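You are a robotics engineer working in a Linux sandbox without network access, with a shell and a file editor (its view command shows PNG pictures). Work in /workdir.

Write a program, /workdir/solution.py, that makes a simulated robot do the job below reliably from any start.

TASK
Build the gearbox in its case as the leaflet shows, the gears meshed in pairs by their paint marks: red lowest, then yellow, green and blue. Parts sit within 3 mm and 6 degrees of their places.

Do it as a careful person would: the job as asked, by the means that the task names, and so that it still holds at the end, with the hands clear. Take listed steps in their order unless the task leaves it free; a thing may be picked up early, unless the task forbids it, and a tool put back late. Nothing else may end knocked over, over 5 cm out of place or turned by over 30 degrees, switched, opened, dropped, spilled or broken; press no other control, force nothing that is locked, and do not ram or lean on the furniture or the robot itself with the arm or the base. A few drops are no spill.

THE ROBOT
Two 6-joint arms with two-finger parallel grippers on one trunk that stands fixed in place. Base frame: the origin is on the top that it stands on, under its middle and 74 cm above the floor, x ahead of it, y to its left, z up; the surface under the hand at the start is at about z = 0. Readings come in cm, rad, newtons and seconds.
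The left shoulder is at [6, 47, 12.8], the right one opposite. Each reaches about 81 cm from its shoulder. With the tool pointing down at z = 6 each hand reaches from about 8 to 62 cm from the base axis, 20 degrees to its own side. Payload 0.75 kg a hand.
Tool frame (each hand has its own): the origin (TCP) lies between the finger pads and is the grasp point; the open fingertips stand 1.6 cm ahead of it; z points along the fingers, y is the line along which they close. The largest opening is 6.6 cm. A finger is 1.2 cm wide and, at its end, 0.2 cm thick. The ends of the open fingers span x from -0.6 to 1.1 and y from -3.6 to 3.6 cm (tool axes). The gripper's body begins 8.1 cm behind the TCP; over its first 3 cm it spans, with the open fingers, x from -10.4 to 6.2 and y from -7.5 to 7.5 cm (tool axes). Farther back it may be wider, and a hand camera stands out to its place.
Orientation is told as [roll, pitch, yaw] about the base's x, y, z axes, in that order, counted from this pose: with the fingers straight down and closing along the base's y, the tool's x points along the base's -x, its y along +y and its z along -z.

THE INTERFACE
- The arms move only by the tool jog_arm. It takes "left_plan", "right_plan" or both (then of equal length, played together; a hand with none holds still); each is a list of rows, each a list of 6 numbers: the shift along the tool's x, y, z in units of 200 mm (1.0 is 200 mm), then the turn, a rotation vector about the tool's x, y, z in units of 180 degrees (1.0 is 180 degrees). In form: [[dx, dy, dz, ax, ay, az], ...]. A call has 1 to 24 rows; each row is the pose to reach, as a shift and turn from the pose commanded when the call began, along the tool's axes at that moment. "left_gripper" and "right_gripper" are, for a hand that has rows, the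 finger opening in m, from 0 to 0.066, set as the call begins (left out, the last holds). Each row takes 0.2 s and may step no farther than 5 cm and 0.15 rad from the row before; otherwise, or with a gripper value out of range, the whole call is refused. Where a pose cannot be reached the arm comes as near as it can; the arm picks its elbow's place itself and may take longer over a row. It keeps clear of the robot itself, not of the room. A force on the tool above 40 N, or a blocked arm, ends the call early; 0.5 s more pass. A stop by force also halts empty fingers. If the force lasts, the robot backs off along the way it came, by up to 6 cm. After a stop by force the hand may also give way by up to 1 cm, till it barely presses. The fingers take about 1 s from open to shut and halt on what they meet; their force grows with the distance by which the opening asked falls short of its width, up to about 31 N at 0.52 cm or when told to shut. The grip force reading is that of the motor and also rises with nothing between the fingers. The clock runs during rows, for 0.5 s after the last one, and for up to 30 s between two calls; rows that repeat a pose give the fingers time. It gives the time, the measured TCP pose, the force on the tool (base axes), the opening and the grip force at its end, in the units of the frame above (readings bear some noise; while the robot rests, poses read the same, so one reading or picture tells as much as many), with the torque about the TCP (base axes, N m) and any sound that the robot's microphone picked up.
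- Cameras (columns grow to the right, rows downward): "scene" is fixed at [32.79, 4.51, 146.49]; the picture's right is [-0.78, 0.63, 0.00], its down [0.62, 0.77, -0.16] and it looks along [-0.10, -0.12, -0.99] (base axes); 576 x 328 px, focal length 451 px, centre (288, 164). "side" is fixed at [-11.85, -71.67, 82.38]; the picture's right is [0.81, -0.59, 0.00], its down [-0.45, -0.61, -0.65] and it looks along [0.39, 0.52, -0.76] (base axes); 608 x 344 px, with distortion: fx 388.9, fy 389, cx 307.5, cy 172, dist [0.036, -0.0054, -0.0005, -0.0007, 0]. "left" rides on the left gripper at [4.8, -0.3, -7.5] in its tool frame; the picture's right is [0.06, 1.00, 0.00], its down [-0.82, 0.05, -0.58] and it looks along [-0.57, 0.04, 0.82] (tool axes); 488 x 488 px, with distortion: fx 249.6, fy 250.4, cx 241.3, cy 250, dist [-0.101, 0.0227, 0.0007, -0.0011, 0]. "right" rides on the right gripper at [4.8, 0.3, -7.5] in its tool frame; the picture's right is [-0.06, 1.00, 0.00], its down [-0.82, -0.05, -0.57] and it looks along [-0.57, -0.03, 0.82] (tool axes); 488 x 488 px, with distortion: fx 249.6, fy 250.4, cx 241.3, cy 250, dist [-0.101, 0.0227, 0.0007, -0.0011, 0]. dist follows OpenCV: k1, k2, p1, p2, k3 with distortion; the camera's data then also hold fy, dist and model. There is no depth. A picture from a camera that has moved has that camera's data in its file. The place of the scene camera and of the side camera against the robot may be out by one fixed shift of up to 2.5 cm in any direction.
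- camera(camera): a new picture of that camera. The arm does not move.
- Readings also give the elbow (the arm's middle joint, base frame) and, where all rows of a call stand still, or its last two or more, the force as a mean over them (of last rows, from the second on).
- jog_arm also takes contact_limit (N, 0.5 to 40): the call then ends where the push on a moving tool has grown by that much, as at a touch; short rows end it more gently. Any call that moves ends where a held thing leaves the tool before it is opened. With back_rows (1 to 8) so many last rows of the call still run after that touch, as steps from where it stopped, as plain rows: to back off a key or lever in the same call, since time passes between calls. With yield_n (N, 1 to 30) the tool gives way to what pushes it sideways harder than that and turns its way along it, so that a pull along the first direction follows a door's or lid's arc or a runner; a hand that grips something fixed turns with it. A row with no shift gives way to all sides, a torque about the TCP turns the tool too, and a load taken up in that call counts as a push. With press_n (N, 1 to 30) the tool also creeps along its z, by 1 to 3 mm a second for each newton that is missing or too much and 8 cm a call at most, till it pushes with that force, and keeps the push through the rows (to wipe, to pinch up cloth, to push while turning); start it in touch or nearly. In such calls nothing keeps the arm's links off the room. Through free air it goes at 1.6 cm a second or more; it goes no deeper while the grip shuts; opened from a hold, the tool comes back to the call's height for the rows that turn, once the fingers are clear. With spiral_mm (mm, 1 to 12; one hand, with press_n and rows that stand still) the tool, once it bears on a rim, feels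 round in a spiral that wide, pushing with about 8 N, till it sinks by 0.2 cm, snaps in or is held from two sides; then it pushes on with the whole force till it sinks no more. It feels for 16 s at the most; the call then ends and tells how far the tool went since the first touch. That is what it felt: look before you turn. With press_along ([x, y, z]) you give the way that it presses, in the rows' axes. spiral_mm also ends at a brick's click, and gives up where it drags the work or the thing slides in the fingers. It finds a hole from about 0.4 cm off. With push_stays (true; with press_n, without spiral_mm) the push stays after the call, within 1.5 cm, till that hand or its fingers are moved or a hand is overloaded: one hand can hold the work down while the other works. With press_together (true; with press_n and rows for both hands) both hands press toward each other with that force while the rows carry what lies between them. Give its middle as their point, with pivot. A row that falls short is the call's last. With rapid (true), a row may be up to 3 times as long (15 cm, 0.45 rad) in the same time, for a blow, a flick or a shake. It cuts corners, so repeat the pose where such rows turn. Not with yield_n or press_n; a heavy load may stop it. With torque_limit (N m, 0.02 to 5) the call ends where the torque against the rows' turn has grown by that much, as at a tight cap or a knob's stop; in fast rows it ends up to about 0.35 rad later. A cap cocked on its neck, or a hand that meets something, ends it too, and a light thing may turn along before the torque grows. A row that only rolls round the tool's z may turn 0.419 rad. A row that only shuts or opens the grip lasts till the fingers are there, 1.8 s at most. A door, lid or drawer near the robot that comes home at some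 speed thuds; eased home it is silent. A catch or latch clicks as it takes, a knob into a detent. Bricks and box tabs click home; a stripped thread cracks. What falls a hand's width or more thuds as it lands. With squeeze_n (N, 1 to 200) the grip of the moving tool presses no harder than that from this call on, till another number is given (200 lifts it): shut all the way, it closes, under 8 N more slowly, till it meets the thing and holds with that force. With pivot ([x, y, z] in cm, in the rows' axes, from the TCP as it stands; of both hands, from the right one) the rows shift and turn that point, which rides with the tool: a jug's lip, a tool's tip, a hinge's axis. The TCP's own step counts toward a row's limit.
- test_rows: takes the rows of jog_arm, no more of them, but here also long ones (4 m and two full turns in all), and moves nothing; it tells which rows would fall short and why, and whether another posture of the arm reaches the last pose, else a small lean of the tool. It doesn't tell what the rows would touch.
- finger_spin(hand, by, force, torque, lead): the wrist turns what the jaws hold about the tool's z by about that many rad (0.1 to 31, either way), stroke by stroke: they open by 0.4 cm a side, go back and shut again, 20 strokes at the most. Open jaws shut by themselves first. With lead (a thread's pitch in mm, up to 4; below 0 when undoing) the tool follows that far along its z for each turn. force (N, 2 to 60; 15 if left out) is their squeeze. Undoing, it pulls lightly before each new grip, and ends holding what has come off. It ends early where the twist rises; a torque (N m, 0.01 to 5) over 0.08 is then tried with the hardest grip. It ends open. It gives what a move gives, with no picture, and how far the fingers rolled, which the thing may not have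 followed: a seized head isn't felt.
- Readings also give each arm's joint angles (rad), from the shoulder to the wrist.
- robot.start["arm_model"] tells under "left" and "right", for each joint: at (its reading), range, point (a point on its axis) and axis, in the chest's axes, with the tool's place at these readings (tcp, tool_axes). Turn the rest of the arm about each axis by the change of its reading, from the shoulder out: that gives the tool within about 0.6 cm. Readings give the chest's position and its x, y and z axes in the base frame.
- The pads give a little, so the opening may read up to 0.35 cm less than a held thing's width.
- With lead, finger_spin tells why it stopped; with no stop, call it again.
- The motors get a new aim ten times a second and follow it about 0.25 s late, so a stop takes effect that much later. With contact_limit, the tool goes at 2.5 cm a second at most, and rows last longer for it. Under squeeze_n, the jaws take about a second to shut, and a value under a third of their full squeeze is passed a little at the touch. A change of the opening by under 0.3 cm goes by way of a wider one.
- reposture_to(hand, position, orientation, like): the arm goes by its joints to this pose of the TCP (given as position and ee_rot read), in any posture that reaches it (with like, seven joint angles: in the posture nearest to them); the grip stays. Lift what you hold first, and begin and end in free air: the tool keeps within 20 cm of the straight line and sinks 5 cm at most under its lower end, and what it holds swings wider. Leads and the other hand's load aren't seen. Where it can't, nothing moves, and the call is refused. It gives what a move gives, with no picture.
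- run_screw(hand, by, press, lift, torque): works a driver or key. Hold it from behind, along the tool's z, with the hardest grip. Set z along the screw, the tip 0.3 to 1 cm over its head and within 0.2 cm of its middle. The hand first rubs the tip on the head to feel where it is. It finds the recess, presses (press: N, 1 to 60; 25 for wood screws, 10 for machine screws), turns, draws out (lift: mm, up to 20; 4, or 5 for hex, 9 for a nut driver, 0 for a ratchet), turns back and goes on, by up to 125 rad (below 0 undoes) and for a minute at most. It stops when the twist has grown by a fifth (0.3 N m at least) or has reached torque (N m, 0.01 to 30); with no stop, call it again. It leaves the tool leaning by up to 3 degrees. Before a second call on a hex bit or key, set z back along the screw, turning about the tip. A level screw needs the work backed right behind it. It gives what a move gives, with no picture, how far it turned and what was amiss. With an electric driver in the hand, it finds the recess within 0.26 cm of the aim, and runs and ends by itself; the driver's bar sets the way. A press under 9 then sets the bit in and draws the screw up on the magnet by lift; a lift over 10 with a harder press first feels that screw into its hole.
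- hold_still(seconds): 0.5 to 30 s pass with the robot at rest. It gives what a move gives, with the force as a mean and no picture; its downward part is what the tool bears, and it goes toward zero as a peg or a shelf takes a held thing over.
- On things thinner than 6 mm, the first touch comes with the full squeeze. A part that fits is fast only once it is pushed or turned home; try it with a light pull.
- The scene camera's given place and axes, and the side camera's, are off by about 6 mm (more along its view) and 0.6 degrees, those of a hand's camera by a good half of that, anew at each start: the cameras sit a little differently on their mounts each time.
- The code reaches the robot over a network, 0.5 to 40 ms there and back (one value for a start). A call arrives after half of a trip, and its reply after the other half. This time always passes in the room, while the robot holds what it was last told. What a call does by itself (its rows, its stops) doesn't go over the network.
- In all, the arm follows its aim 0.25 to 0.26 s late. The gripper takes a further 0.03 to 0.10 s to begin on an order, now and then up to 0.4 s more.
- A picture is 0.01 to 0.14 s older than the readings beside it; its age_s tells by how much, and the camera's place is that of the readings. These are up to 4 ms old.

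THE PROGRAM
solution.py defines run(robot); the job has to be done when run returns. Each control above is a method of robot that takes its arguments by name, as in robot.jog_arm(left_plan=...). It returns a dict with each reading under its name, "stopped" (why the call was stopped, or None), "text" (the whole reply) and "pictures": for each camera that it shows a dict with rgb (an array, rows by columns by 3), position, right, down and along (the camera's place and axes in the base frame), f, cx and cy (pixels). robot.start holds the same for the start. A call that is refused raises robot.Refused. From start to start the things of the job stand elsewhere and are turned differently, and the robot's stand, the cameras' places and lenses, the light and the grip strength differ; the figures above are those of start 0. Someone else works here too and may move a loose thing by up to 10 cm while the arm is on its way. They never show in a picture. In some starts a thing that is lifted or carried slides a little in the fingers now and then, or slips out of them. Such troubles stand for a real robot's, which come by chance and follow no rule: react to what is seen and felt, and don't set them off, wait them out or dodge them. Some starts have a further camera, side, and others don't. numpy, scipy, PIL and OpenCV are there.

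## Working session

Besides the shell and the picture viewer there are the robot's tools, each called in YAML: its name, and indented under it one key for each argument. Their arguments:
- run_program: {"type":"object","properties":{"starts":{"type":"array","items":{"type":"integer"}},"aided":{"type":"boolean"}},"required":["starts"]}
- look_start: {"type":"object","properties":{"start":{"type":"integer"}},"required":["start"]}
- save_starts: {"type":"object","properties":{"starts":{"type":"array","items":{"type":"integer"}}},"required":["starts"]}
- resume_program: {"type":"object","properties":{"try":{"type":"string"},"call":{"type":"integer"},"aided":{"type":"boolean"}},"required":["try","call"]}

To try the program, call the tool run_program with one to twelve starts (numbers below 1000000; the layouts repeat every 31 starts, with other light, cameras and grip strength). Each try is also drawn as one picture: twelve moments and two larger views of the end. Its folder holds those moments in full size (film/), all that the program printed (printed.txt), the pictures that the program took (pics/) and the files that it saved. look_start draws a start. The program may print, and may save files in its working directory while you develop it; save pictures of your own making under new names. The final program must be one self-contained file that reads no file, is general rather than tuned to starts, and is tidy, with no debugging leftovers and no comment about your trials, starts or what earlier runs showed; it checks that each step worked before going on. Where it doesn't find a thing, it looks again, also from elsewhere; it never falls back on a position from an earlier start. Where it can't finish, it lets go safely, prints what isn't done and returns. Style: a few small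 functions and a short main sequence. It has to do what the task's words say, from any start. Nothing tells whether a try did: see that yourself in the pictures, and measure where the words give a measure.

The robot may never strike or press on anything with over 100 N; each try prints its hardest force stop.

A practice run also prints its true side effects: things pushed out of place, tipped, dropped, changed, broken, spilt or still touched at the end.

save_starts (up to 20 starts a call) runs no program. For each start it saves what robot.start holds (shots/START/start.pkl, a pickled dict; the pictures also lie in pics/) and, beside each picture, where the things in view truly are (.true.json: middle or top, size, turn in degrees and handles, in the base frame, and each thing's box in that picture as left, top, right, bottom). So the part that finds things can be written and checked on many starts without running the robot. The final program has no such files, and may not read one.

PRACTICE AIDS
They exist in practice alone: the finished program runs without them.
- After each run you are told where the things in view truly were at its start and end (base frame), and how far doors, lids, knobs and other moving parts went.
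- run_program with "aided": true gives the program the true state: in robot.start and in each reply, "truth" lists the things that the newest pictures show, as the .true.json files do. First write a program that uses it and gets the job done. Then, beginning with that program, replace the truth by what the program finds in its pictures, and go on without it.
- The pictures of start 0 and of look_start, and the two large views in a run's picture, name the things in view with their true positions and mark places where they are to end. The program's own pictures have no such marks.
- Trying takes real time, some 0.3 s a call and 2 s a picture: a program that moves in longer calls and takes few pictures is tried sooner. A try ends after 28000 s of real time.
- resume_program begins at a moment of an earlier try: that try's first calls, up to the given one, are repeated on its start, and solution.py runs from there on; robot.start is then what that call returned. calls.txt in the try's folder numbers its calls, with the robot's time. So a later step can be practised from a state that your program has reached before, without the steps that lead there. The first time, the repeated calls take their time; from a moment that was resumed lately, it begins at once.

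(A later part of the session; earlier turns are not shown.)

```bash
cd /workdir/dev; ls; wc -l src/*.py; cat src/10_geometry.py src/20_arm.py
```

```text
build.sh
cache.py
cal_005.pkl
calls.py
cases.pkl
chk1.py
chk2.py
chk3.py
common.py
cover.py
d1.py
d2.py
det.py
dith.py
dry.py
ed.py
errfit.py
evalfind.py
fake.py
feas.py
jf2.py
jf3.py
jfit.py
kin.py
lay.py
lib0.py
lib1.py
meas.py
mont.py
offcal.py
sfm.py
sfm_005.pkl
show.py
slide.py
sol.py
spy.py
src
store.py
surveys.py
t.py
t2.py
tagged.py
tr.py
views.py
wrap.py
x1.py
x2.py
x3.py
x4.py
x5.py
x6.py
x7.py
x8.py
x9.py
x_base.py
x_cal.py
x_dither.py
x_fit.py
x_survey.py
  104 src/10_geometry.py
  138 src/20_arm.py
  132 src/30_view.py
   83 src/40_case.py
  146 src/45_faces.py
  188 src/50_parts.py
  135 src/60_plan.py
  196 src/70_bench.py
  208 src/80_work.py
 1330 total
"""Builds the gearbox in its case with two arms and their hand cameras.

Lengths are in cm and angles in rad; poses are 4 x 4 matrices in the base frame.
"""
import itertools
from contextlib import suppress
from dataclasses import dataclass

import cv2
import numpy as np
from scipy.optimize import linear_sum_assignment
from scipy.spatial.transform import Rotation


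class Trouble(Exception):
    """A step did not work."""


# ---------------------------------------------------------------- geometry

X, Y, Z = np.eye(3)
inv, norm = np.linalg.inv, np.linalg.norm
chance = np.random.default_rng(0)


def turn(axis, angle):
    """Turn about x, y or z (0, 1, 2); an array of angles gives an array of poses."""
    i, j = (axis + 1) % 3, (axis + 2) % 3
    pose = np.tile(np.eye(4), np.shape(angle) + (1, 1))
    pose[..., i, i] = pose[..., j, j] = np.cos(angle)
    pose[..., j, i], pose[..., i, j] = np.sin(angle), -np.sin(angle)
    return pose


def shift(by):
    pose = np.tile(np.eye(4), np.shape(by)[:-1] + (1, 1))
    pose[..., :3, 3] = by
    return pose


def flat(x, y, yaw=0.0, z=0.0):
    return shift([x, y, z]) @ turn(2, yaw)


def twist(vector):
    """The pose of a shift and a rotation vector."""
    pose = shift(vector[..., :3])
    pose[..., :3, :3] = Rotation.from_rotvec(vector[..., 3:]).as_matrix()
    return pose


def between(a, b):
    """The shift and rotation vector that lead from pose a to pose b, in a's axes."""
    step = inv(a) @ b
    return np.concatenate([step[..., :3, 3], Rotation.from_matrix(step[..., :3, :3]).as_rotvec()], -1)


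def apply(pose, points):
    moved = np.atleast_2d(points) @ np.swapaxes(pose[..., :3, :3], -1, -2) + pose[..., None, :3, 3]
    return moved[..., 0, :] if np.ndim(points) == 1 else moved


def unit(vector):
    return vector / norm(vector)


def heading(vector):
    return np.arctan2(vector[1], vector[0])


def wrap(angle, period=2 * np.pi):
    return (angle + period / 2) % period - period / 2


def spokes(count):
    angles = np.arange(count) * 2 * np.pi / count
    return np.c_[np.cos(angles), np.sin(angles), np.zeros(count)]


def square(centre, half, cell):
    steps = np.arange(-half, half, cell)
    return centre + steps[:, None, None] * X + steps[None, :, None] * Y


def circle(centre, radius, count, facing=1):
    """An outline: rows of a point and the normal there, facing outward (1) or inward (-1)."""
    return np.c_[centre + radius * spokes(count), facing * spokes(count)]


def placed(pose, outline):
    return np.c_[apply(pose, outline[:, :3]), outline[:, 3:] @ pose[:3, :3].T]


def robust_fit(misfit, guess, scale, rounds=6):
    """Least squares in which errors well beyond the scale count for little."""
    values = np.array(guess, float)
    for _ in range(rounds):
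        errors = misfit(values)
        slopes = np.array([misfit(values + step) - errors for step in 1e-3 * np.eye(len(values))]) / 1e-3
        weighted = slopes / (1 + errors ** 2 / max(scale, 2 * np.median(np.abs(errors))) ** 2)
        values -= np.linalg.lstsq(weighted @ slopes.T, weighted @ errors, rcond=None)[0]
    return values


# ---------------------------------------------------------------- arms

UPPER_ARM, FOREARM, HAND, ELBOW_CRANK = 30.585, 30.0, 19.97, 0.19596
JOINT_LOW = np.array([-3.0, -1.6, 0.55, -2.9, 0.25, -2.9])
JOINT_HIGH = np.array([3.0, 1.15, 2.95, 2.9, 2.12, 2.9])
ROW_UNITS = np.repeat([20.0, np.pi], 3)
PINCH = np.array([0.25, 0, 1.1])


def hand(yaw, lean):
    """The tool pointing down, turned by yaw and leaning toward its own camera's side."""
    return turn(2, yaw) @ turn(1, np.pi + lean)


class Arm:
    """One arm. Joints and poses are the true ones: the readings plus calibrated offsets."""

    def __init__(self, robot, side):
        self.robot, self.side = robot, side
        model, chest = robot.start["arm_model"][side], np.array(robot.start["chest position"])
        self.shoulder = chest + model["point"][1]
        self.signs = np.where([1, 0, 0, 1, 0, 1], np.sign(model["axis"][0][2]), 1)
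        tool = shift(chest + model["tcp"])
        tool[:3, :3] = np.transpose(model["tool_axes"])
        self.mount = twist(between(tool, camera_pose(robot.start["pictures"][side])))
        self.offsets, self.mount_error = np.zeros((2, 6))
        self.sag = np.array([0, -0.01, -0.012, 0, 0, 0])
        self.white = np.ones(3, np.float32)
        self.part = self.held = None
        self.read(robot.start)
        drooping = self.forward(self.motors + self.sag)
        self.aim = self.inverse(shift(drooping[:3, 3]) @ hand(heading(-drooping[:3, 0]), 0.0))

    def forward(self, q):
        q = np.moveaxis(q, -1, 0)
        return (shift(self.shoulder) @ turn(2, q[0]) @ turn(1, q[1] + ELBOW_CRANK) @ shift(UPPER_ARM * Z)
                @ turn(1, q[2] - ELBOW_CRANK) @ shift(FOREARM * Z)
                @ turn(2, q[3]) @ turn(1, q[4]) @ turn(2, q[5]) @ shift(HAND * Z))

    def inverse(self, pose):
        x, y, z = np.moveaxis(pose[..., :3, 3] - HAND * pose[..., :3, 2] - self.shoulder, -1, 0)
        cosine = (x * x + y * y + z * z - UPPER_ARM ** 2 - FOREARM ** 2) / (2 * UPPER_ARM * FOREARM)
        bend, waist = np.arccos(np.clip(cosine, -1, 1)), np.arctan2(y, x)
        upper = np.arctan2(np.hypot(x, y), z) - np.arctan2(FOREARM * np.sin(bend), UPPER_ARM + FOREARM * np.cos(bend))
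        wrist = turn(1, -upper - bend) @ turn(2, -waist) @ pose
        return np.stack([waist, upper - ELBOW_CRANK, bend + ELBOW_CRANK, np.arctan2(wrist[..., 1, 2], wrist[..., 0, 2]),
                         np.arccos(np.clip(wrist[..., 2, 2], -1, 1)), np.arctan2(wrist[..., 2, 1], -wrist[..., 2, 0])], -1)

    def slack(self, pose):
        """How far the tightest joint is from its end at these poses; negative out of reach."""
        q = self.inverse(pose)
        return np.minimum(q - JOINT_LOW, JOINT_HIGH - q).min(-1)

    def rates(self, q, point):
        """How a point that rides with the tool moves with each joint."""
        moved = self.forward(np.vstack([q, q + 1e-5 * np.eye(6)])) @ np.r_[point, 1]
        return (moved[1:] - moved[0])[:, :3].T / 1e-5

    def read(self, reply):
        """Takes in a reply; the tool's position is told more finely than the joints and refines them."""
        q = np.delete(reply[self.side + "_joint angles"], 2) * self.signs
        rest = reply[self.side + "_position"] - self.forward(q)[:3, 3]
        self.motors = q + np.linalg.pinv(self.rates(q, np.zeros(3))) @ rest
        self.width = reply[self.side + "_width"]

    @property
    def joints(self):
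        return self.motors + self.offsets

    @property
    def pose(self):
        return self.forward(self.joints)

    @property
    def load(self):
        """The pose of the part in the fingers."""
        return self.pose @ self.held

    def send(self, aims, **options):
        """Plays joint aims as rows."""
        for first in range(0, len(aims), 24):
            batch = np.array(aims[first:first + 24])
            rows = between(self.forward(self.aim), self.forward(batch)) / ROW_UNITS
            try:
                reply = self.robot.jog_arm(**{self.side + "_plan": rows.tolist()}, **options)
            except self.robot.Refused as refusal:
                raise Trouble(f"a move was refused ({refusal})") from refusal
            self.read(reply)
            stopped = reply["stopped"] or ("out of reach" if "out of reach" in reply["text"] else None)
            self.aim = self.motors if stopped else batch[-1]
            if stopped:
                self.part = None if "left the tool" in stopped else self.part
                raise Trouble(f"the {self.side} arm was stopped ({stopped})")

    def follow(self, path):
        self.send(path - self.offsets + self.sag)

    def line(self, goal, step=1.5):
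        way = between(self.pose, goal)
        count = int(max(norm(way[:3]) / step, norm(way[3:]) / 0.06)) + 1
        self.follow(self.inverse(self.pose @ twist(np.linspace(0, way, count + 1)[1:])))

    def stir(self, aim, width=0.5, swing=0.0):
        """Moves the aim while circling and twisting ever less, which frees the joints of their friction."""
        share = np.arange(1, 9) / 8
        circling = width * np.minimum(2 - 2 * share, 1) * np.exp(8j * np.pi / 3 * share)
        poses = self.forward(self.aim + np.minimum(2 * share, 1)[:, None] * (aim - self.aim))
        centres = shift(apply(poses, PINCH))
        moves = shift(np.c_[circling.real, circling.imag, 0 * share]) @ turn(2, swing * np.sin(2 * np.pi * share))
        self.send(self.inverse(centres @ moves @ inv(centres) @ poses))

    def nudge(self, step, width, swing=0.0):
        self.stir(self.inverse(shift(step) @ self.forward(self.aim + self.offsets)) - self.offsets, width, swing)

    def settle(self, goal, within, point=PINCH):
        """Stirs the tool to the goal till a point of it is in place or is borne, and so learns the arm's sag."""
        if self.slack(goal) < -0.08:
            raise Trouble(f"the {self.side} hand does not reach")
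        self.line(shift(0.3 * Z) @ goal)
        sag, borne = self.sag, 0
        for _ in range(5):
            self.stir(self.inverse(goal) - self.offsets + sag)
            sag = sag + 0.7 * (np.clip(self.aim - self.motors, -0.04, 0.04) - sag)
            error = apply(self.pose, point) - apply(goal, point)
            borne += error[2] > 0.3
            if borne == 3:
                return self.follow(self.joints[None])
            if norm(error / within) < 1:
                break
        self.sag = sag

    def grip(self, width):
        self.send([self.aim], **{self.side + "_gripper": float(np.clip(width / 100, 0, 0.066))})

    def look(self):
        return View(self.robot.camera(camera=self.side)["pictures"][self.side], self)
```

```bash
cd /workdir/dev; cat src/30_view.py src/40_case.py
```

```text
# ---------------------------------------------------------------- pictures

FINGER_HULL = np.array([[0.95, -0.08, 1.8], [-0.45, -0.08, 1.8], [0.95, 0.5, 1.8], [3.1, 0.2, -3.2],
                        [3.1, 3.2, -3.2], [-3.1, 0.2, -3.2], [-3.1, 0.2, -7.0], [-3.1, 3.2, -7.0]])


def camera_pose(picture):
    pose = shift(picture["position"])
    pose[:3, :3] = Rotation.from_matrix(np.c_[picture["right"], picture["down"], picture["along"]]).as_matrix()
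    return pose


class View:
    """A picture and its camera. What the fingers hide, or the frame cuts off, reads as NaN."""

    def __init__(self, picture, arm=None):
        self.arm, self.pose = arm, camera_pose(picture)
        self.focal = np.float32([picture["f"], picture.get("fy", picture["f"])])
        self.centre = np.float32([picture["cx"], picture["cy"]])
        self.lens = np.float32(picture.get("dist", np.zeros(5)))
        self.rgb = picture["rgb"].astype(np.float32)
        if arm:
            self.motors = arm.inverse(self.pose @ inv(arm.mount))
            self.locate()
            for side in (1, -1):
                corners = self.project(apply(self.tool, (FINGER_HULL + arm.width / 2 * Y) * [1, side, 1]))
                cv2.fillConvexPoly(self.rgb, cv2.convexHull(corners.astype(np.int32)), (np.nan,) * 3)

    def locate(self):
        """Works out where the camera stood from the arm's present calibration."""
        self.tool = self.arm.forward(self.motors + self.arm.offsets)
        self.pose = self.tool @ self.arm.mount @ twist(self.arm.mount_error)

    def project(self, points):
        x, y, depth = np.moveaxis((points - self.pose[:3, 3]) @ self.pose[:3, :3], -1, 0).astype(np.float32, "C")
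        depth = np.maximum(depth, 0.5 * np.sqrt(x * x + y * y) + 1e-6)
        x, y = x / depth, y / depth
        k1, k2, p1, p2, k3 = self.lens
        r = x * x + y * y
        gain = 1 + r * (k1 + r * (k2 + r * k3)) + 2 * (p1 * y + p2 * x)
        return np.stack([x * gain + p2 * r, y * gain + p1 * r], -1) * self.focal + self.centre

    def colours(self, pixels):
        return cv2.remap(self.rgb, pixels.astype(np.float32), None, cv2.INTER_LINEAR, borderValue=(np.nan,) * 3)

    def shows(self, points):
        """The share of these points that is in sight."""
        return np.isfinite(self.colours(self.project(points[None]))).mean()

    def from_above(self, centre, half, cell):
        """The level plane through centre as a square picture, and the place of each of its cells."""
        places = square(centre, half, cell)
        return self.colours(self.project(places)), places

    def edges(self, outline, reach, tint):
        """For each point of an outline, where the tint rises most steeply along its normal.

        Returns the pixels, the normals in the picture and the steepness (0 where nothing is seen).
        """
        points, normals = outline[:, :3], outline[:, 3:]
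        at = self.project(points)
        across = (self.project(points + 0.01 * np.cross(normals, Z)) - at)[:, ::-1] * [1, -1]
        across /= norm(across, axis=1, keepdims=True) + 1e-12
        across *= np.sign(np.sum(across * (self.project(points + 0.01 * normals) - at), 1, keepdims=True))
        steps = np.arange(-reach - 1.25, reach + 1.3, 0.25)
        profile = self.colours(at[:, None] + steps[:, None] * across[:, None]) @ tint
        rise = profile[:, 8:] - profile[:, :-8]
        rise[np.isnan(rise).any(1)] = 0
        best = rise[:, 1:-1].argmax(1) + 1
        before, peak, after = (rise[np.arange(len(at)), best + k] for k in (-1, 0, 1))
        offset = steps[best + 4] + np.clip((before - after) / np.minimum(before + after - 2 * peak, -1e-6), -1, 1) / 8
        return at + offset[:, None] * across, across, np.where(peak >= np.maximum(before, after), peak, 0)


class Match:
    """The edges of a picture that lie near a thing's outline."""

    def __init__(self, view, pose, outline, reach, tint, least):
        pixels, across, steepness = view.edges(placed(pose, outline), reach, tint)
        found = steepness > least
        self.view, self.points, self.pixels, self.across = view, outline[found, :3], pixels[found], across[found]

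    def misfit(self, pose):
        return np.sum((self.view.project(apply(pose, self.points)) - self.pixels) * self.across, 1)


def blur(image, sigma):
    return cv2.GaussianBlur(image, (2 * int(2 * sigma) + 1,) * 2, sigma)


def around(image, radius, count):
    """The image as read at points on a circle round each cell."""
    return np.array([np.roll(image, tuple(np.rint(-radius * spoke[:2]).astype(int)), (0, 1)) for spoke in spokes(count)])


def peaks(score, least, apart, most):
    """The cells of the highest local maxima, best first."""
    score = np.nan_to_num(score, nan=-1e9).astype(np.float32)
    rows, columns = np.nonzero((score > least) & (score == cv2.dilate(score, np.ones((2 * apart + 1,) * 2))))
    order = np.argsort(-score[rows, columns])[:most]
    return rows[order], columns[order]


def polygon(corners, z, spacing):
    """The outline of a level polygon whose corners run anticlockwise."""
    corners = np.c_[corners, np.full(len(corners), z)]
    rows = []
    for a, b in zip(corners, np.roll(corners, -1, 0)):
        count = int(norm(b - a) / spacing) + 1
        rows += [np.r_[a + (b - a) * (k + 0.5) / count, np.cross(b - a, Z) / norm(b - a)] for k in range(count)]
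    return np.array(rows)


def search_outline(view, outline, centre, half, cell, yaws):
    """The level pose at which the picture's edges best run along an outline, and how well (up to 1)."""
    image, places = view.from_above(np.r_[centre[:2], outline[0, 2]], half, cell)
    along_x, along_y = np.gradient(blur(np.log(image + 15), 0.8), axis=(0, 1))
    field = np.nan_to_num(((along_x + 1j * along_y) ** 2).mean(2))
    field /= np.abs(field) + 0.025 ** 2
    size = int(norm(outline[:, :2], axis=1).max() / cell) + 1
    best = (-1, None)
    for yaw in yaws:
        turned = placed(turn(2, yaw), outline)
        kernel = np.zeros((2 * size + 1,) * 2, complex)
        np.add.at(kernel, tuple(np.rint(turned[:, :2].T / cell).astype(int) + size), (turned[:, 3:5] @ [1, 1j]) ** 2)
        score = sum(cv2.filter2D(part(field).copy(), -1, part(kernel) / len(outline), borderType=cv2.BORDER_CONSTANT)
                    for part in (np.real, np.imag))
        if score.max() > best[0]:
            best = score.max(), flat(*places.reshape(-1, 3)[score.argmax(), :2], yaw)
    return best


# ---------------------------------------------------------------- the case, and calibration on it

GREY = np.full(3, 1 / 3, np.float32)
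RIM_TOP, BOSS_TOP, POCKET_FLOOR = 5.8, 4.67, 4.1
INPUT_AXIS, OUTPUT_AXIS, DRUM_AXIS = (0.0, 2.2), (0.0, -2.2), (5.6, 0.8)
RIM = np.array([[-7.149, -6.592], [-7.8, -3.25], [-8.002, 0.273], [-7.75, 3.7], [-6.770, 7.050], [-4.7, 9.4],
                [-1.052, 10.281], [2.55, 9.8], [5.212, 7.870], [8.6, 5.95], [10.244, 3.452], [10.5, 0.2],
                [9.489, -3.294], [7.0, -5.8], [4.579, -8.179], [1.65, -9.8], [-1.819, -10.245], [-5.3, -9.15]])
BOLT_HOLES = RIM[::2]
CLAMPS = list(itertools.product((-4.5, 4.5), (-11.3, -9.8, 9.8, 11.3), [1.6], [1.3]))
CASE_SOLIDS = [(0.8, 0, 2.5, 9), (*INPUT_AXIS, 4.3, 2.5), (*OUTPUT_AXIS, 4.3, 2.7), (*DRUM_AXIS, 4.3, 1.6), *CLAMPS]
RIM_OUTLINE = np.vstack([circle([x, y, RIM_TOP], radius, 16, facing) for x, y in BOLT_HOLES
                         for radius, facing in ((0.297, 1), (0.728, -1))])
BOSS_OUTLINE = np.vstack([circle([*axis, BOSS_TOP], radius, 32, facing) for axis, radii in (
    (INPUT_AXIS, (1.776, 2.464)), (OUTPUT_AXIS, (2.024, 2.712)), (DRUM_AXIS, (0.602, 1.602)))
    for radius, facing in zip(radii, (1, -1))])
CASE_OUTLINE = np.vstack([RIM_OUTLINE, BOSS_OUTLINE])
CALIBRATION_SPREAD = np.array([0.02, 0.01, 0.015, 0.08, 0.03, 0.08, 0.3, 0.3, 0.3, 0.008, 0.008, 0.008])


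def dark_holes(view, centre, half):
    """The places of small dark holes at the height of the case's rim."""
    image, places = view.from_above(np.r_[centre[:2], RIM_TOP], half, 0.08)
    grey = blur(image @ GREY, 1.2)
    collar = around(grey, 0.5 / 0.08, 8).min(0)
    return places[peaks((collar - grey) / (collar + 10), 0.1, 10, 50)]


def match_bolt_holes(holes, near=None):
    """Lays the pattern of bolt holes over seen holes; returns the case's pose and the matched pairs."""
    seen, model = holes[:, 0] + 1j * holes[:, 1], BOLT_HOLES @ [1, 1j]
    a, b, i, j = np.ix_(*map(range, (len(seen), len(seen), 9, 9)))
    spin = (seen[a] - seen[b]) / (model[i] - model[j] + 1e-9)
    origin = seen[a] - spin * model[i]
    likely = (np.abs(np.abs(spin) - 1) < 0.09) & (i < j)
    if near is not None:
        likely &= (np.abs(origin - near[:2, 3] @ [1, 1j]) < 5) & (np.abs(spin - near[:2, 0] @ [1, 1j]) < 0.35)
    if not likely.any():
        return None, [], []
    spin, origin = spin[likely], origin[likely]
    gaps = np.abs((origin[:, None] + spin[:, None] * model)[..., None] - seen)
    best = np.clip(1 - gaps.min(2) ** 2 / 0.5, 0, 1).sum(1).argmax()
    pairs = np.flatnonzero(gaps[best].min(1) < 0.7)
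    pose = flat(origin[best].real, origin[best].imag, np.angle(spin[best]))
    return pose, np.c_[BOLT_HOLES[pairs], np.full(len(pairs), RIM_TOP)], holes[gaps[best].argmin(1)[pairs]]


@dataclass
class Sighting:
    """Points of a thing and the pixels at which a picture shows them."""
    view: View
    points: np.ndarray
    pixels: np.ndarray

    def misfit(self, pose):
        return (self.view.project(apply(pose, self.points)) - self.pixels).ravel()


def adjust(arms, things, scale):
    """Fits the arms' joint offsets and camera mounts to (pose, matches) of level things; returns their poses."""
    views = {match.view for _, matches in things for match in matches}
    count = 12 * len(arms)

    def adopt(values):
        for arm, own in zip(arms, values[:count].reshape(-1, 2, 6)):
            arm.offsets, arm.mount_error = own
        for view in views:
            view.locate()
        return [pose @ flat(*move) for (pose, _), move in zip(things, values[count:].reshape(-1, 3))]

    def misfit(values):
        errors = [match.misfit(pose) for pose, (_, matches) in zip(adopt(values), things) for match in matches]
        return np.concatenate(errors + [0.4 * values[:count] / np.tile(CALIBRATION_SPREAD, len(arms)), 0.01 * values[count:]])

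    guess = np.concatenate([np.r_[arm.offsets, arm.mount_error] for arm in arms] + [np.zeros(3 * len(things))])
    return adopt(robust_fit(misfit, guess, scale))


def white_of(views, case):
    """The colour that the case's grey floor has in these views."""
    floor = apply(case, 5.5 * spokes(60) + 2.5 * Z)[None]
    return np.nanmedian([view.colours(view.project(floor)) for view in views], (0, 1, 2))
```

```bash
cd /workdir/dev; cat src/45_faces.py src/50_parts.py
```

```text
# ---------------------------------------------------------------- recognising things

HUES = {"red": 0.1, "yellow": 0.68, "green": 2.35, "blue": -2.6}


def known_mean(values):
    return np.nansum(values, 1, keepdims=True) / (np.isfinite(values).sum(1, keepdims=True, dtype=np.float32) + 1e-6)


def centred(values, strips):
    """Rows of values less the mean of their strip; 0 for what is not known."""
    strip = values.reshape(len(values) * strips, -1)
    return np.nan_to_num(strip - known_mean(strip)).reshape(values.shape)


@dataclass(eq=False)
class Face:
    """How a thing looks: points on it, how strongly each shows a tint (-1 to 1), and which way each faces."""
    tint: str
    points: np.ndarray
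    values: np.ndarray
    weight: float = 1.0
    faint: float = 0.03
    normals: np.ndarray = None
    strips: int = 1

    def strength(self, view, places):
        """The tint as seen at these places: a hue, lightness, or sameness with the face's own colour."""
        rgb = view.colours(view.project(places)) / view.arm.white
        if self.tint == "light":
            return np.log(rgb @ GREY + 0.15) / 2
        if self.tint == "plain":
            rgb = np.log(rgb + 0.15)
            rgb -= known_mean(rgb[:, self.values > 0.9])
            return 0.2 / (1 + 40 * np.sum((2 * rgb - rgb.mean(-1, keepdims=True)) ** 2, -1))
        phases = np.float32(np.arange(3) * 2 * np.pi / 3 - HUES[self.tint])
        return np.maximum(rgb @ np.cos(phases) - 1.5 * np.abs(rgb @ np.sin(phases)), 0)

    def likeness(self, view, poses):
        """For each pose, the correlation between this face and the picture; less where most of it is hidden."""
        seen = self.strength(view, apply(poses, self.points))
        if self.normals is not None:
            eyes = apply(inv(poses), view.pose[:3, 3])
            seen[eyes @ self.normals.T < 0.3 * norm(eyes, axis=1, keepdims=True)] = np.nan
        values, grain = self.values + 0 * seen, self.faint ** 2 * np.isfinite(seen).sum(1) + 1e-9
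        seen, values = centred(seen, self.strips), centred(values, self.strips)
        pattern = np.maximum(np.sum(values ** 2, 1), 0.4 * len(self.values) * self.values.var())
        return np.sum(seen * values, 1) / np.sqrt(pattern * (np.sum(seen ** 2, 1) + grain))

    def candidates(self, view, centre, half):
        """The places round centre where the picture resembles this level face."""
        cell, lift = 0.16, self.points[0, 2] * Z
        places = square(centre, half, cell)
        seen, values = np.nan_to_num(self.strength(view, places + lift)), self.values - self.values.mean()
        bins = (np.arange(-32, 34) - 0.5) * cell
        even, signed = (np.histogram2d(*self.points[:, :2].T, bins, weights=w)[0] / len(values) for w in (None, values))
        spread = np.sqrt(cv2.filter2D(seen ** 2, -1, even) - cv2.filter2D(seen, -1, even) ** 2 + self.faint ** 2)
        return places[peaks(cv2.filter2D(seen, -1, signed) / values.std() / spread, 0.4, 8, 8)]


def scatter(inner, outer, z, count=200):
    """Points strewn evenly between two radii, with their radii and bearings."""
    radii, angles = np.linspace(max(inner, 0), outer, count), np.arange(count) * np.pi * (3 - 5 ** 0.5)
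    return np.c_[radii * np.cos(angles), radii * np.sin(angles), np.broadcast_to(z, count)], radii, angles


def ring(tint, inner, outer, z, margin=0.3, centre=(0, 0), sign=1):
    points, radii, _ = scatter(inner - margin, outer + margin, z)
    depth = np.minimum(radii - inner, outer - radii)
    return Face(tint, points + [*centre, 0], sign * np.clip(4 * depth / margin, -1, 1))


def rim(tint, radius, z, margin=0.28, sign=1, weight=1.0):
    """A round edge, with the tint outside it (1) or inside it (-1)."""
    points, radii, _ = scatter(radius - margin, radius + margin, z)
    return Face(tint, points, sign * np.clip(15 * (radii - radius), -1, 1), weight)


def joined(faces):
    return Face(faces[0].tint, np.vstack([face.points for face in faces]), np.hstack([face.values for face in faces]))


def foot_edge(radius):
    """The lower end of a rod as it shows from above."""
    face = rim("plain", radius, 0.3, 0.35, -1)
    face.normals = 9 * face.points * [1, 1, 0]
    return face


def slab(tint, length, width, pose, margin, weight=1.0):
    points = scatter(0, np.hypot(length, width) / 2 + margin, 0, 800)[0]
    depth = np.min([length / 2, width / 2] - np.abs(points[:, :2]), 1)
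    near = np.abs(depth) < margin
    return Face(tint, apply(pose, points[near]), np.clip(4 * depth[near] / margin, -1, 1), weight)


def teeth(radius, count, z):
    points, _, angles = scatter(radius - 0.4, radius - 0.15, z)
    return Face("light", points, np.cos(count * angles), 0.5)


def shade(own, beside, sign):
    """Bright steel (1) or dark steel (-1), judged against what lies beside it."""
    return Face("light", np.vstack([own, beside]), sign * np.repeat([1, -1], [len(own), len(beside)]), 0.3, 0.3)


def ridge():
    """The ridge of a washer's rest, where the washer doesn't hide it."""
    points, radii, _ = scatter(0.3, 2.2, 0, 900)
    points = points[(np.abs(points[:, 0]) < 0.85) & (np.abs(radii - 1.2) > 0.45)]
    return Face("light", points, np.clip(10 * (0.57 - np.abs(points[:, 0])), -1, 1), 0.5)


def drum_skin():
    """The drum in strips from one dark end, over its two dark wavy grooves, to the other."""
    z, angles = np.meshgrid(np.linspace(0.8, 9.7, 48), np.arange(16) * np.pi / 8)
    grooves = [middle + 0.42 * np.clip(2 * wave(2 * angles), -1, 1) for middle, wave in ((3.95, np.sin), (6.55, np.cos))]
    beyond = (z - np.clip(z, 1.6, 8.9)).reshape(-1, 1)
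    values = np.where(beyond[:, 0], -1, np.clip(6 * (np.abs(z - grooves).min(0) - 0.27), -1, 1).ravel())
    outward = np.repeat(spokes(16), 48, 0)
    points = outward * np.where(beyond, 1.55 - np.abs(beyond), 1.9) + (z.reshape(-1, 1) - beyond) * Z
    return Face("light", points, values, 0.4, normals=np.where(beyond, np.sign(beyond) * Z, 1.3 * outward), strips=16)


def best_pose(views, faces, pose, shifts, turns=(), centre=None, tries=100):
    """Narrows down on the pose at which a thing's faces fit best; returns the likeness and that pose.

    Shifts and turns (rotation vectors about the centre) are the farthest it may have moved, either way.
    """
    centre = pose[:3, 3] if centre is None else centre

    def poses(shares):
        moved = shift(centre + shares[:, len(turns):] @ shifts)
        for share, vector in zip(shares.T, turns):
            moved = moved @ twist(np.outer(share, np.r_[0, 0, 0, vector]))
        return moved @ shift(-centre) @ pose

    shares = chance.uniform(-1, 1, (3 * tries, len(shifts) + len(turns)))
    for noise in (0.15, 0.08, 0.04, 0.02, 0.01, 0.005, 0):
        tried = poses(shares)
        scores = sum(face.weight * face.likeness(view, tried) for face in faces for view in views)
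        best = shares[np.argsort(0.02 * np.sum(shares ** 2, 1) - scores)[:8]]
        a, b, c = best[chance.integers(8, size=(3, tries))]
        shares = np.vstack([best, a + chance.random((tries, 1)) * (b - c) + chance.normal(0, noise, a.shape)])
    return scores.max() / len(views) / sum(face.weight for face in faces), tried[scores.argmax()]

# ---------------------------------------------------------------- the parts

@dataclass
class Holder:
    """What a part is laid out on; its faces are in the part's frame."""
    lift: float
    radius: float
    top: float
    faces: list


@dataclass(eq=False)
class Part:
    """A part. Its frame has the origin in the middle of its foot, and z up."""
    name: str
    axis: tuple         # where it belongs in the case
    radius: float       # where the fingers take it
    height: float
    pinch: float        # how far above its foot they take it
    entry: float        # the height of its foot where it meets its pocket or shaft
    seat: float         # the height of its foot when it is home
    faces: list         # what locates it
    traits: list = ()   # what tells it from its like
    period: float = 0   # the turn after which it looks the same; 0 if it is round
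    holder: Holder = None
    solids: list = None  # the upright cylinders it is made of: x, y, top and radius
    grips: list = None   # where it may be taken: x, y and the hand's yaw
    flank: list = ()     # how it looks when it lies on its side
    sure: float = 0.4    # the likeness at which it counts as seen

    def __post_init__(self):
        self.solids = np.array(self.solids or [(0, 0, self.height, self.radius)])
        self.grips = np.array(self.grips or [(0, 0, yaw) for yaw in YAWS])
        self.badge, self.tries = [*self.traits, *self.faces][0], 30 + 10 * int(self.period) ** 2

    def points(self):
        return np.vstack([[x, y, z] + radius * np.vstack([spokes(8), spokes(4) / 3]) for x, y, top, radius in self.solids
                          for z in np.arange(0, top, 2.5)])


YAWS = np.radians(np.arange(-180, 180, 10))
BLOCK = Holder(0.4, 4.3, 3.0, [slab("yellow", 7, 6, shift(2.6 * Z), 0.9)])
BLOCK_BLOB = ring("yellow", -9, 3.7, 2.6, margin=1.2)
REST = Holder(1.4, 3.0, 0.3, [slab("blue", 4.6, 4.6, shift(-1.1 * Z), 0.6, 0.5), ridge()])
LEAFLET_SLOPE = np.pi / 3
LEAFLET = slab("light", 30, 42, shift(0.5 * Z) @ turn(1, -LEAFLET_SLOPE) @ shift(15 * X), 2.5)
PLATE_BORES = np.array([DRUM_AXIS, INPUT_AXIS, OUTPUT_AXIS]) - DRUM_AXIS
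PLATE_MIDDLE = np.array([-4.1, -0.5])


def bearing(name, axis, radius, seal):
    return Part(name + " ball bearing", axis, radius, 1.1, 0.95, BOSS_TOP, POCKET_FLOOR, [ring("red", *seal, 1.1)])


def shaft(name, axis, radius, length, steel):
    body = shade(scatter(0, 0.3, np.linspace(7, length - 1, 30), 30)[0], scatter(2, 2.5, 2.6, 30)[0], steel)
    return Part(name + " shaft", axis, radius, length, length - 2.5, 5.2, 1.8,
                [rim("plain", radius - 0.13, length, sign=-1)], [body], np.pi, BLOCK, sure=0.58)


def gear(colour, level, on, count, paint, steel):
    radius = (count + 1.5) / 10
    body = shade(scatter(1.4, radius - 0.3, 1.4, 30)[0], scatter(radius + 0.7, radius + 1, 0, 30)[0], steel)
    return Part(f"{colour} marked {on.name.split()[0]} gear", on.axis, radius, 1.4, 0.8, on.seat + on.height, 5.2 + 1.7 * level,
                [rim(colour, paint, 1.7)], [ring(colour, paint, 1.25, 1.66), teeth(radius, count, 1.5), body],
                2 * np.pi / count)


def washer(name, on, inner, outer):
    return Part(name + " shaft washer", on.axis, outer, 0.2, 0.8, on.seat + on.height, 12.0,
                [ring("yellow", inner, outer, 0.15)], [], np.pi, REST, grips=[(0, 0, yaw) for yaw in YAWS if abs(np.cos(yaw)) < 0.4])


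BEARINGS = [bearing("small", INPUT_AXIS, 1.75, (1.08, 1.43)), bearing("large", OUTPUT_AXIS, 2.0, (1.175, 1.67))]
SHAFTS = [shaft("input", INPUT_AXIS, 0.75, 13.2, 1), shaft("output", OUTPUT_AXIS, 0.85, 12.0, -1)]
GEAR_PAIRS = [[gear(colour, level, SHAFTS[0], 16 + 3 * level, 0.895, 1), gear(colour, level, SHAFTS[1], 28 - 3 * level, 0.96, -1)]
              for level, colour in enumerate(HUES)]
WASHERS = [washer("small", SHAFTS[0], 0.75, 1.365), washer("large", SHAFTS[1], 0.85, 1.46)]
DRUM_DISC, DRUM_SKIN, DRUM_TIP = rim("light", 1.6, 8.9, 0.2), drum_skin(), rim("plain", 0.4, 10.2, 0.15, -1, 0.3)
DRUM = Part("selector drum", DRUM_AXIS, 1.9, 10.2, 7.3, BOSS_TOP, 3.1, [DRUM_DISC, DRUM_SKIN, DRUM_TIP],
            [ring("light", 0.6, 1.55, 8.9, 0.35, sign=-1)], np.pi, solids=[(0, 0, 8.9, 1.9), (0, 0, 10.2, 0.6)],
            flank=[DRUM_SKIN], sure=0.45)
BUSHES = [ring("yellow", outer - 0.36, outer, 0.85, centre=hole) for hole, outer in zip(PLATE_BORES, (0.92, 1.07, 1.17))]
PLATE = Part("bearing plate", DRUM_AXIS, 1.53, 0.9, 0.65, 15.0, 12.2, [joined(BUSHES)], BUSHES,
             period=2 * np.pi, solids=[(x, y, 0.9, 1.7) for x, y in PLATE_BORES],
             grips=[(*hole, heading(hole - PLATE_MIDDLE) + flip + off)
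                    for hole in PLATE_BORES for flip in (0, np.pi) for off in (-0.15, 0, 0.15)])
EMPTY_BLOCKS = [Part("empty block", None, 0, 2.6, 0, 0, 0, [ring("light", -1, 0.55, 2.6, 0.7, sign=-1)], [], np.pi, BLOCK, sure=0.8)
                for _ in range(3)]
STEPS = [BEARINGS, SHAFTS, *GEAR_PAIRS, WASHERS, [DRUM], [PLATE]]
PARTS = [part for number, step in enumerate(STEPS) for part in (step[::-1] if number % 2 else step)]


def groups(places, apart):
    """For each place, the number of the first place that lies near it."""
    places = np.reshape(places, (-1, 3))
    return np.array([np.argmax(norm((places - place)[:, :2], axis=1) < apart) for place in places], int)


def appraise(view, part, place, reach):
    """How well the part, as it is laid out, fits near this place; and its pose."""
    faces = [*part.faces, *part.traits, *(part.holder.faces if part.holder else [])]
    return best_pose([view], faces, shift(place), [reach * X, reach * Y], [part.period / 2 * Z], tries=part.tries)


def witnesses(views, points):
    """The four nearest views that show these points."""
    showing = [view for view in views if view.shows(points) > 0.9]
    return sorted(showing, key=lambda view: norm((view.pose[:3, 3] - points[0]) * [1.5, 1.5, 1]))[:4]


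def finds_laid_out(views, part):
    """The likeness and pose of the part at each place where the views may show it as it is laid out."""
    face, reach = (BLOCK_BLOB, 1.2) if part.holder is BLOCK else (part.badge, 0.4)
    lift = part.holder.lift if part.holder else 0
    places = np.vstack([face.candidates(view, np.r_[view.tool[:2, 3], lift], 24) for view in views])
    group = groups(places, 2)
    for place in (np.median(places[group == k], 0) for k in set(group)):
        fits = [appraise(view, part, place, reach) for view in witnesses(views, place + part.height * Z + 1.5 * spokes(12))]
        if fits:
            yield np.mean(sorted(score for score, _ in fits)[-3:]), max(fits, key=lambda fit: fit[0])[1]


def finds_tumbled(views, part, centre):
    """The likeness and pose of the part wherever round centre it may rest on something, level or aslant."""
    faces, badge = [*part.faces, *part.traits], part.badge.points[0, 2] * Z
    for view, lift in itertools.product(views[:2], (1, 4, 7, 10)):
        for place in part.badge.candidates(view, np.r_[centre[:2], lift], 17):
            showing = witnesses(views, place + badge + 1.5 * spokes(12))
            if len(showing) < 2:
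                continue
            shifts = [1.7 * unit(place + badge - view.pose[:3, 3]), 0.15 * X, 0.15 * Y]
            likeness, pose = best_pose(showing, [part.badge], shift(place), shifts, [0.7 * X, 0.7 * Y], place + badge)
            mark = apply(pose, badge)
            for guess, tilt in ((shift(mark - badge), 0), (pose, 0.15)) if likeness > 0.5 else ():
                turns = [part.period / 2 * guess[:3, 2], tilt * X, tilt * Y]
                likeness, found = best_pose(showing, faces, guess, [0.05 * X, 0.05 * Y, 0.2 * Z], turns, mark, 60 + part.tries)
                yield likeness - 0.1 * tilt, found


def finds_lying(views, part, place):
    """The likeness and pose of the part, if it lay on its side at this place."""
    centre = np.r_[place[:2], part.radius]
    showing = witnesses(views, centre + 3 * spokes(12))
    for yaw in np.arange(4) * np.pi / 4 if showing else ():
        pose = shift(centre) @ turn(2, yaw) @ turn(1, np.pi / 2) @ shift(-part.height / 2 * Z)
        yield best_pose(showing, part.flank, pose, [2.5 * X, 2.5 * Y], [0.5 * Z, 1.6 * pose[:3, 2]], centre, tries=400)


def find_parts(views, parts):
    """Gives each part the pose at the place that suits it best, no place twice."""
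    finds = [(row, *find) for row, part in enumerate(parts) for find in finds_laid_out(views, part) if find[0] > part.sure - 0.1]
    finds.sort(key=lambda find: find[1])
    merits, found = np.zeros((len(parts), len(finds))), {}
    for (row, likeness, pose), spot in zip(finds, groups([pose[:3, 3] for *_, pose in finds], 3)):
        merits[row, spot], found[row, spot] = likeness - parts[row].sure + 0.1, pose
    return {parts[pair[0]]: found[pair] for pair in zip(*linear_sum_assignment(-merits)) if pair in found}


def find_part(views, part, place, others):
    """The likeness and pose of the part near a place, however it lies there; the other parts' places are known."""
    finds = list(finds_laid_out(views, part))
    finds += finds_tumbled(views, part, place) if part not in SHAFTS else []
    finds += finds_lying(views, part, place) if part.flank else []
    taken = np.vstack([apply(pose, other.solids[:, :3]) for other, pose in others.items()])
    finds = [find for find in finds if norm(taken - apply(find[1], part.height * Z), axis=1).min() > 1.2]
    return max(finds, key=lambda find: find[0], default=(0, None))


def strays(views, obstacles):
    """The places on the table where something shows that is none of the known obstacles."""
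    layers = []
    for view in views:
        image, places = view.from_above(np.array([55, 0, 2]), 62, 0.25)
        light = np.log(image @ GREY + 15)
        light[norm(places - view.pose[:3, 3], axis=2) > 55] = np.nan
        layers.append(blur((light - blur(light, 2)) ** 2, 4)[::3, ::3])
    contrast, places = np.sort(layers, 0)[1], places[::3, ::3]
    free = gaps(shift(places - 2 * Z), np.zeros((1, 3)), obstacles)[..., 1:].min(-1) > 1
    return places[peaks(contrast * (free & (places[..., 0] > 2)), 0, 5, 4)]


def find_leaflet(views, case):
    frame = case @ shift(20 * X)
    showing = sorted(views, key=lambda view: -view.shows(apply(frame, LEAFLET.points)))[:16]
    return best_pose(showing, [LEAFLET], frame, [9 * case[:3, 0], 20 * case[:3, 1]], [0.35 * Z], tries=250)[1]
```

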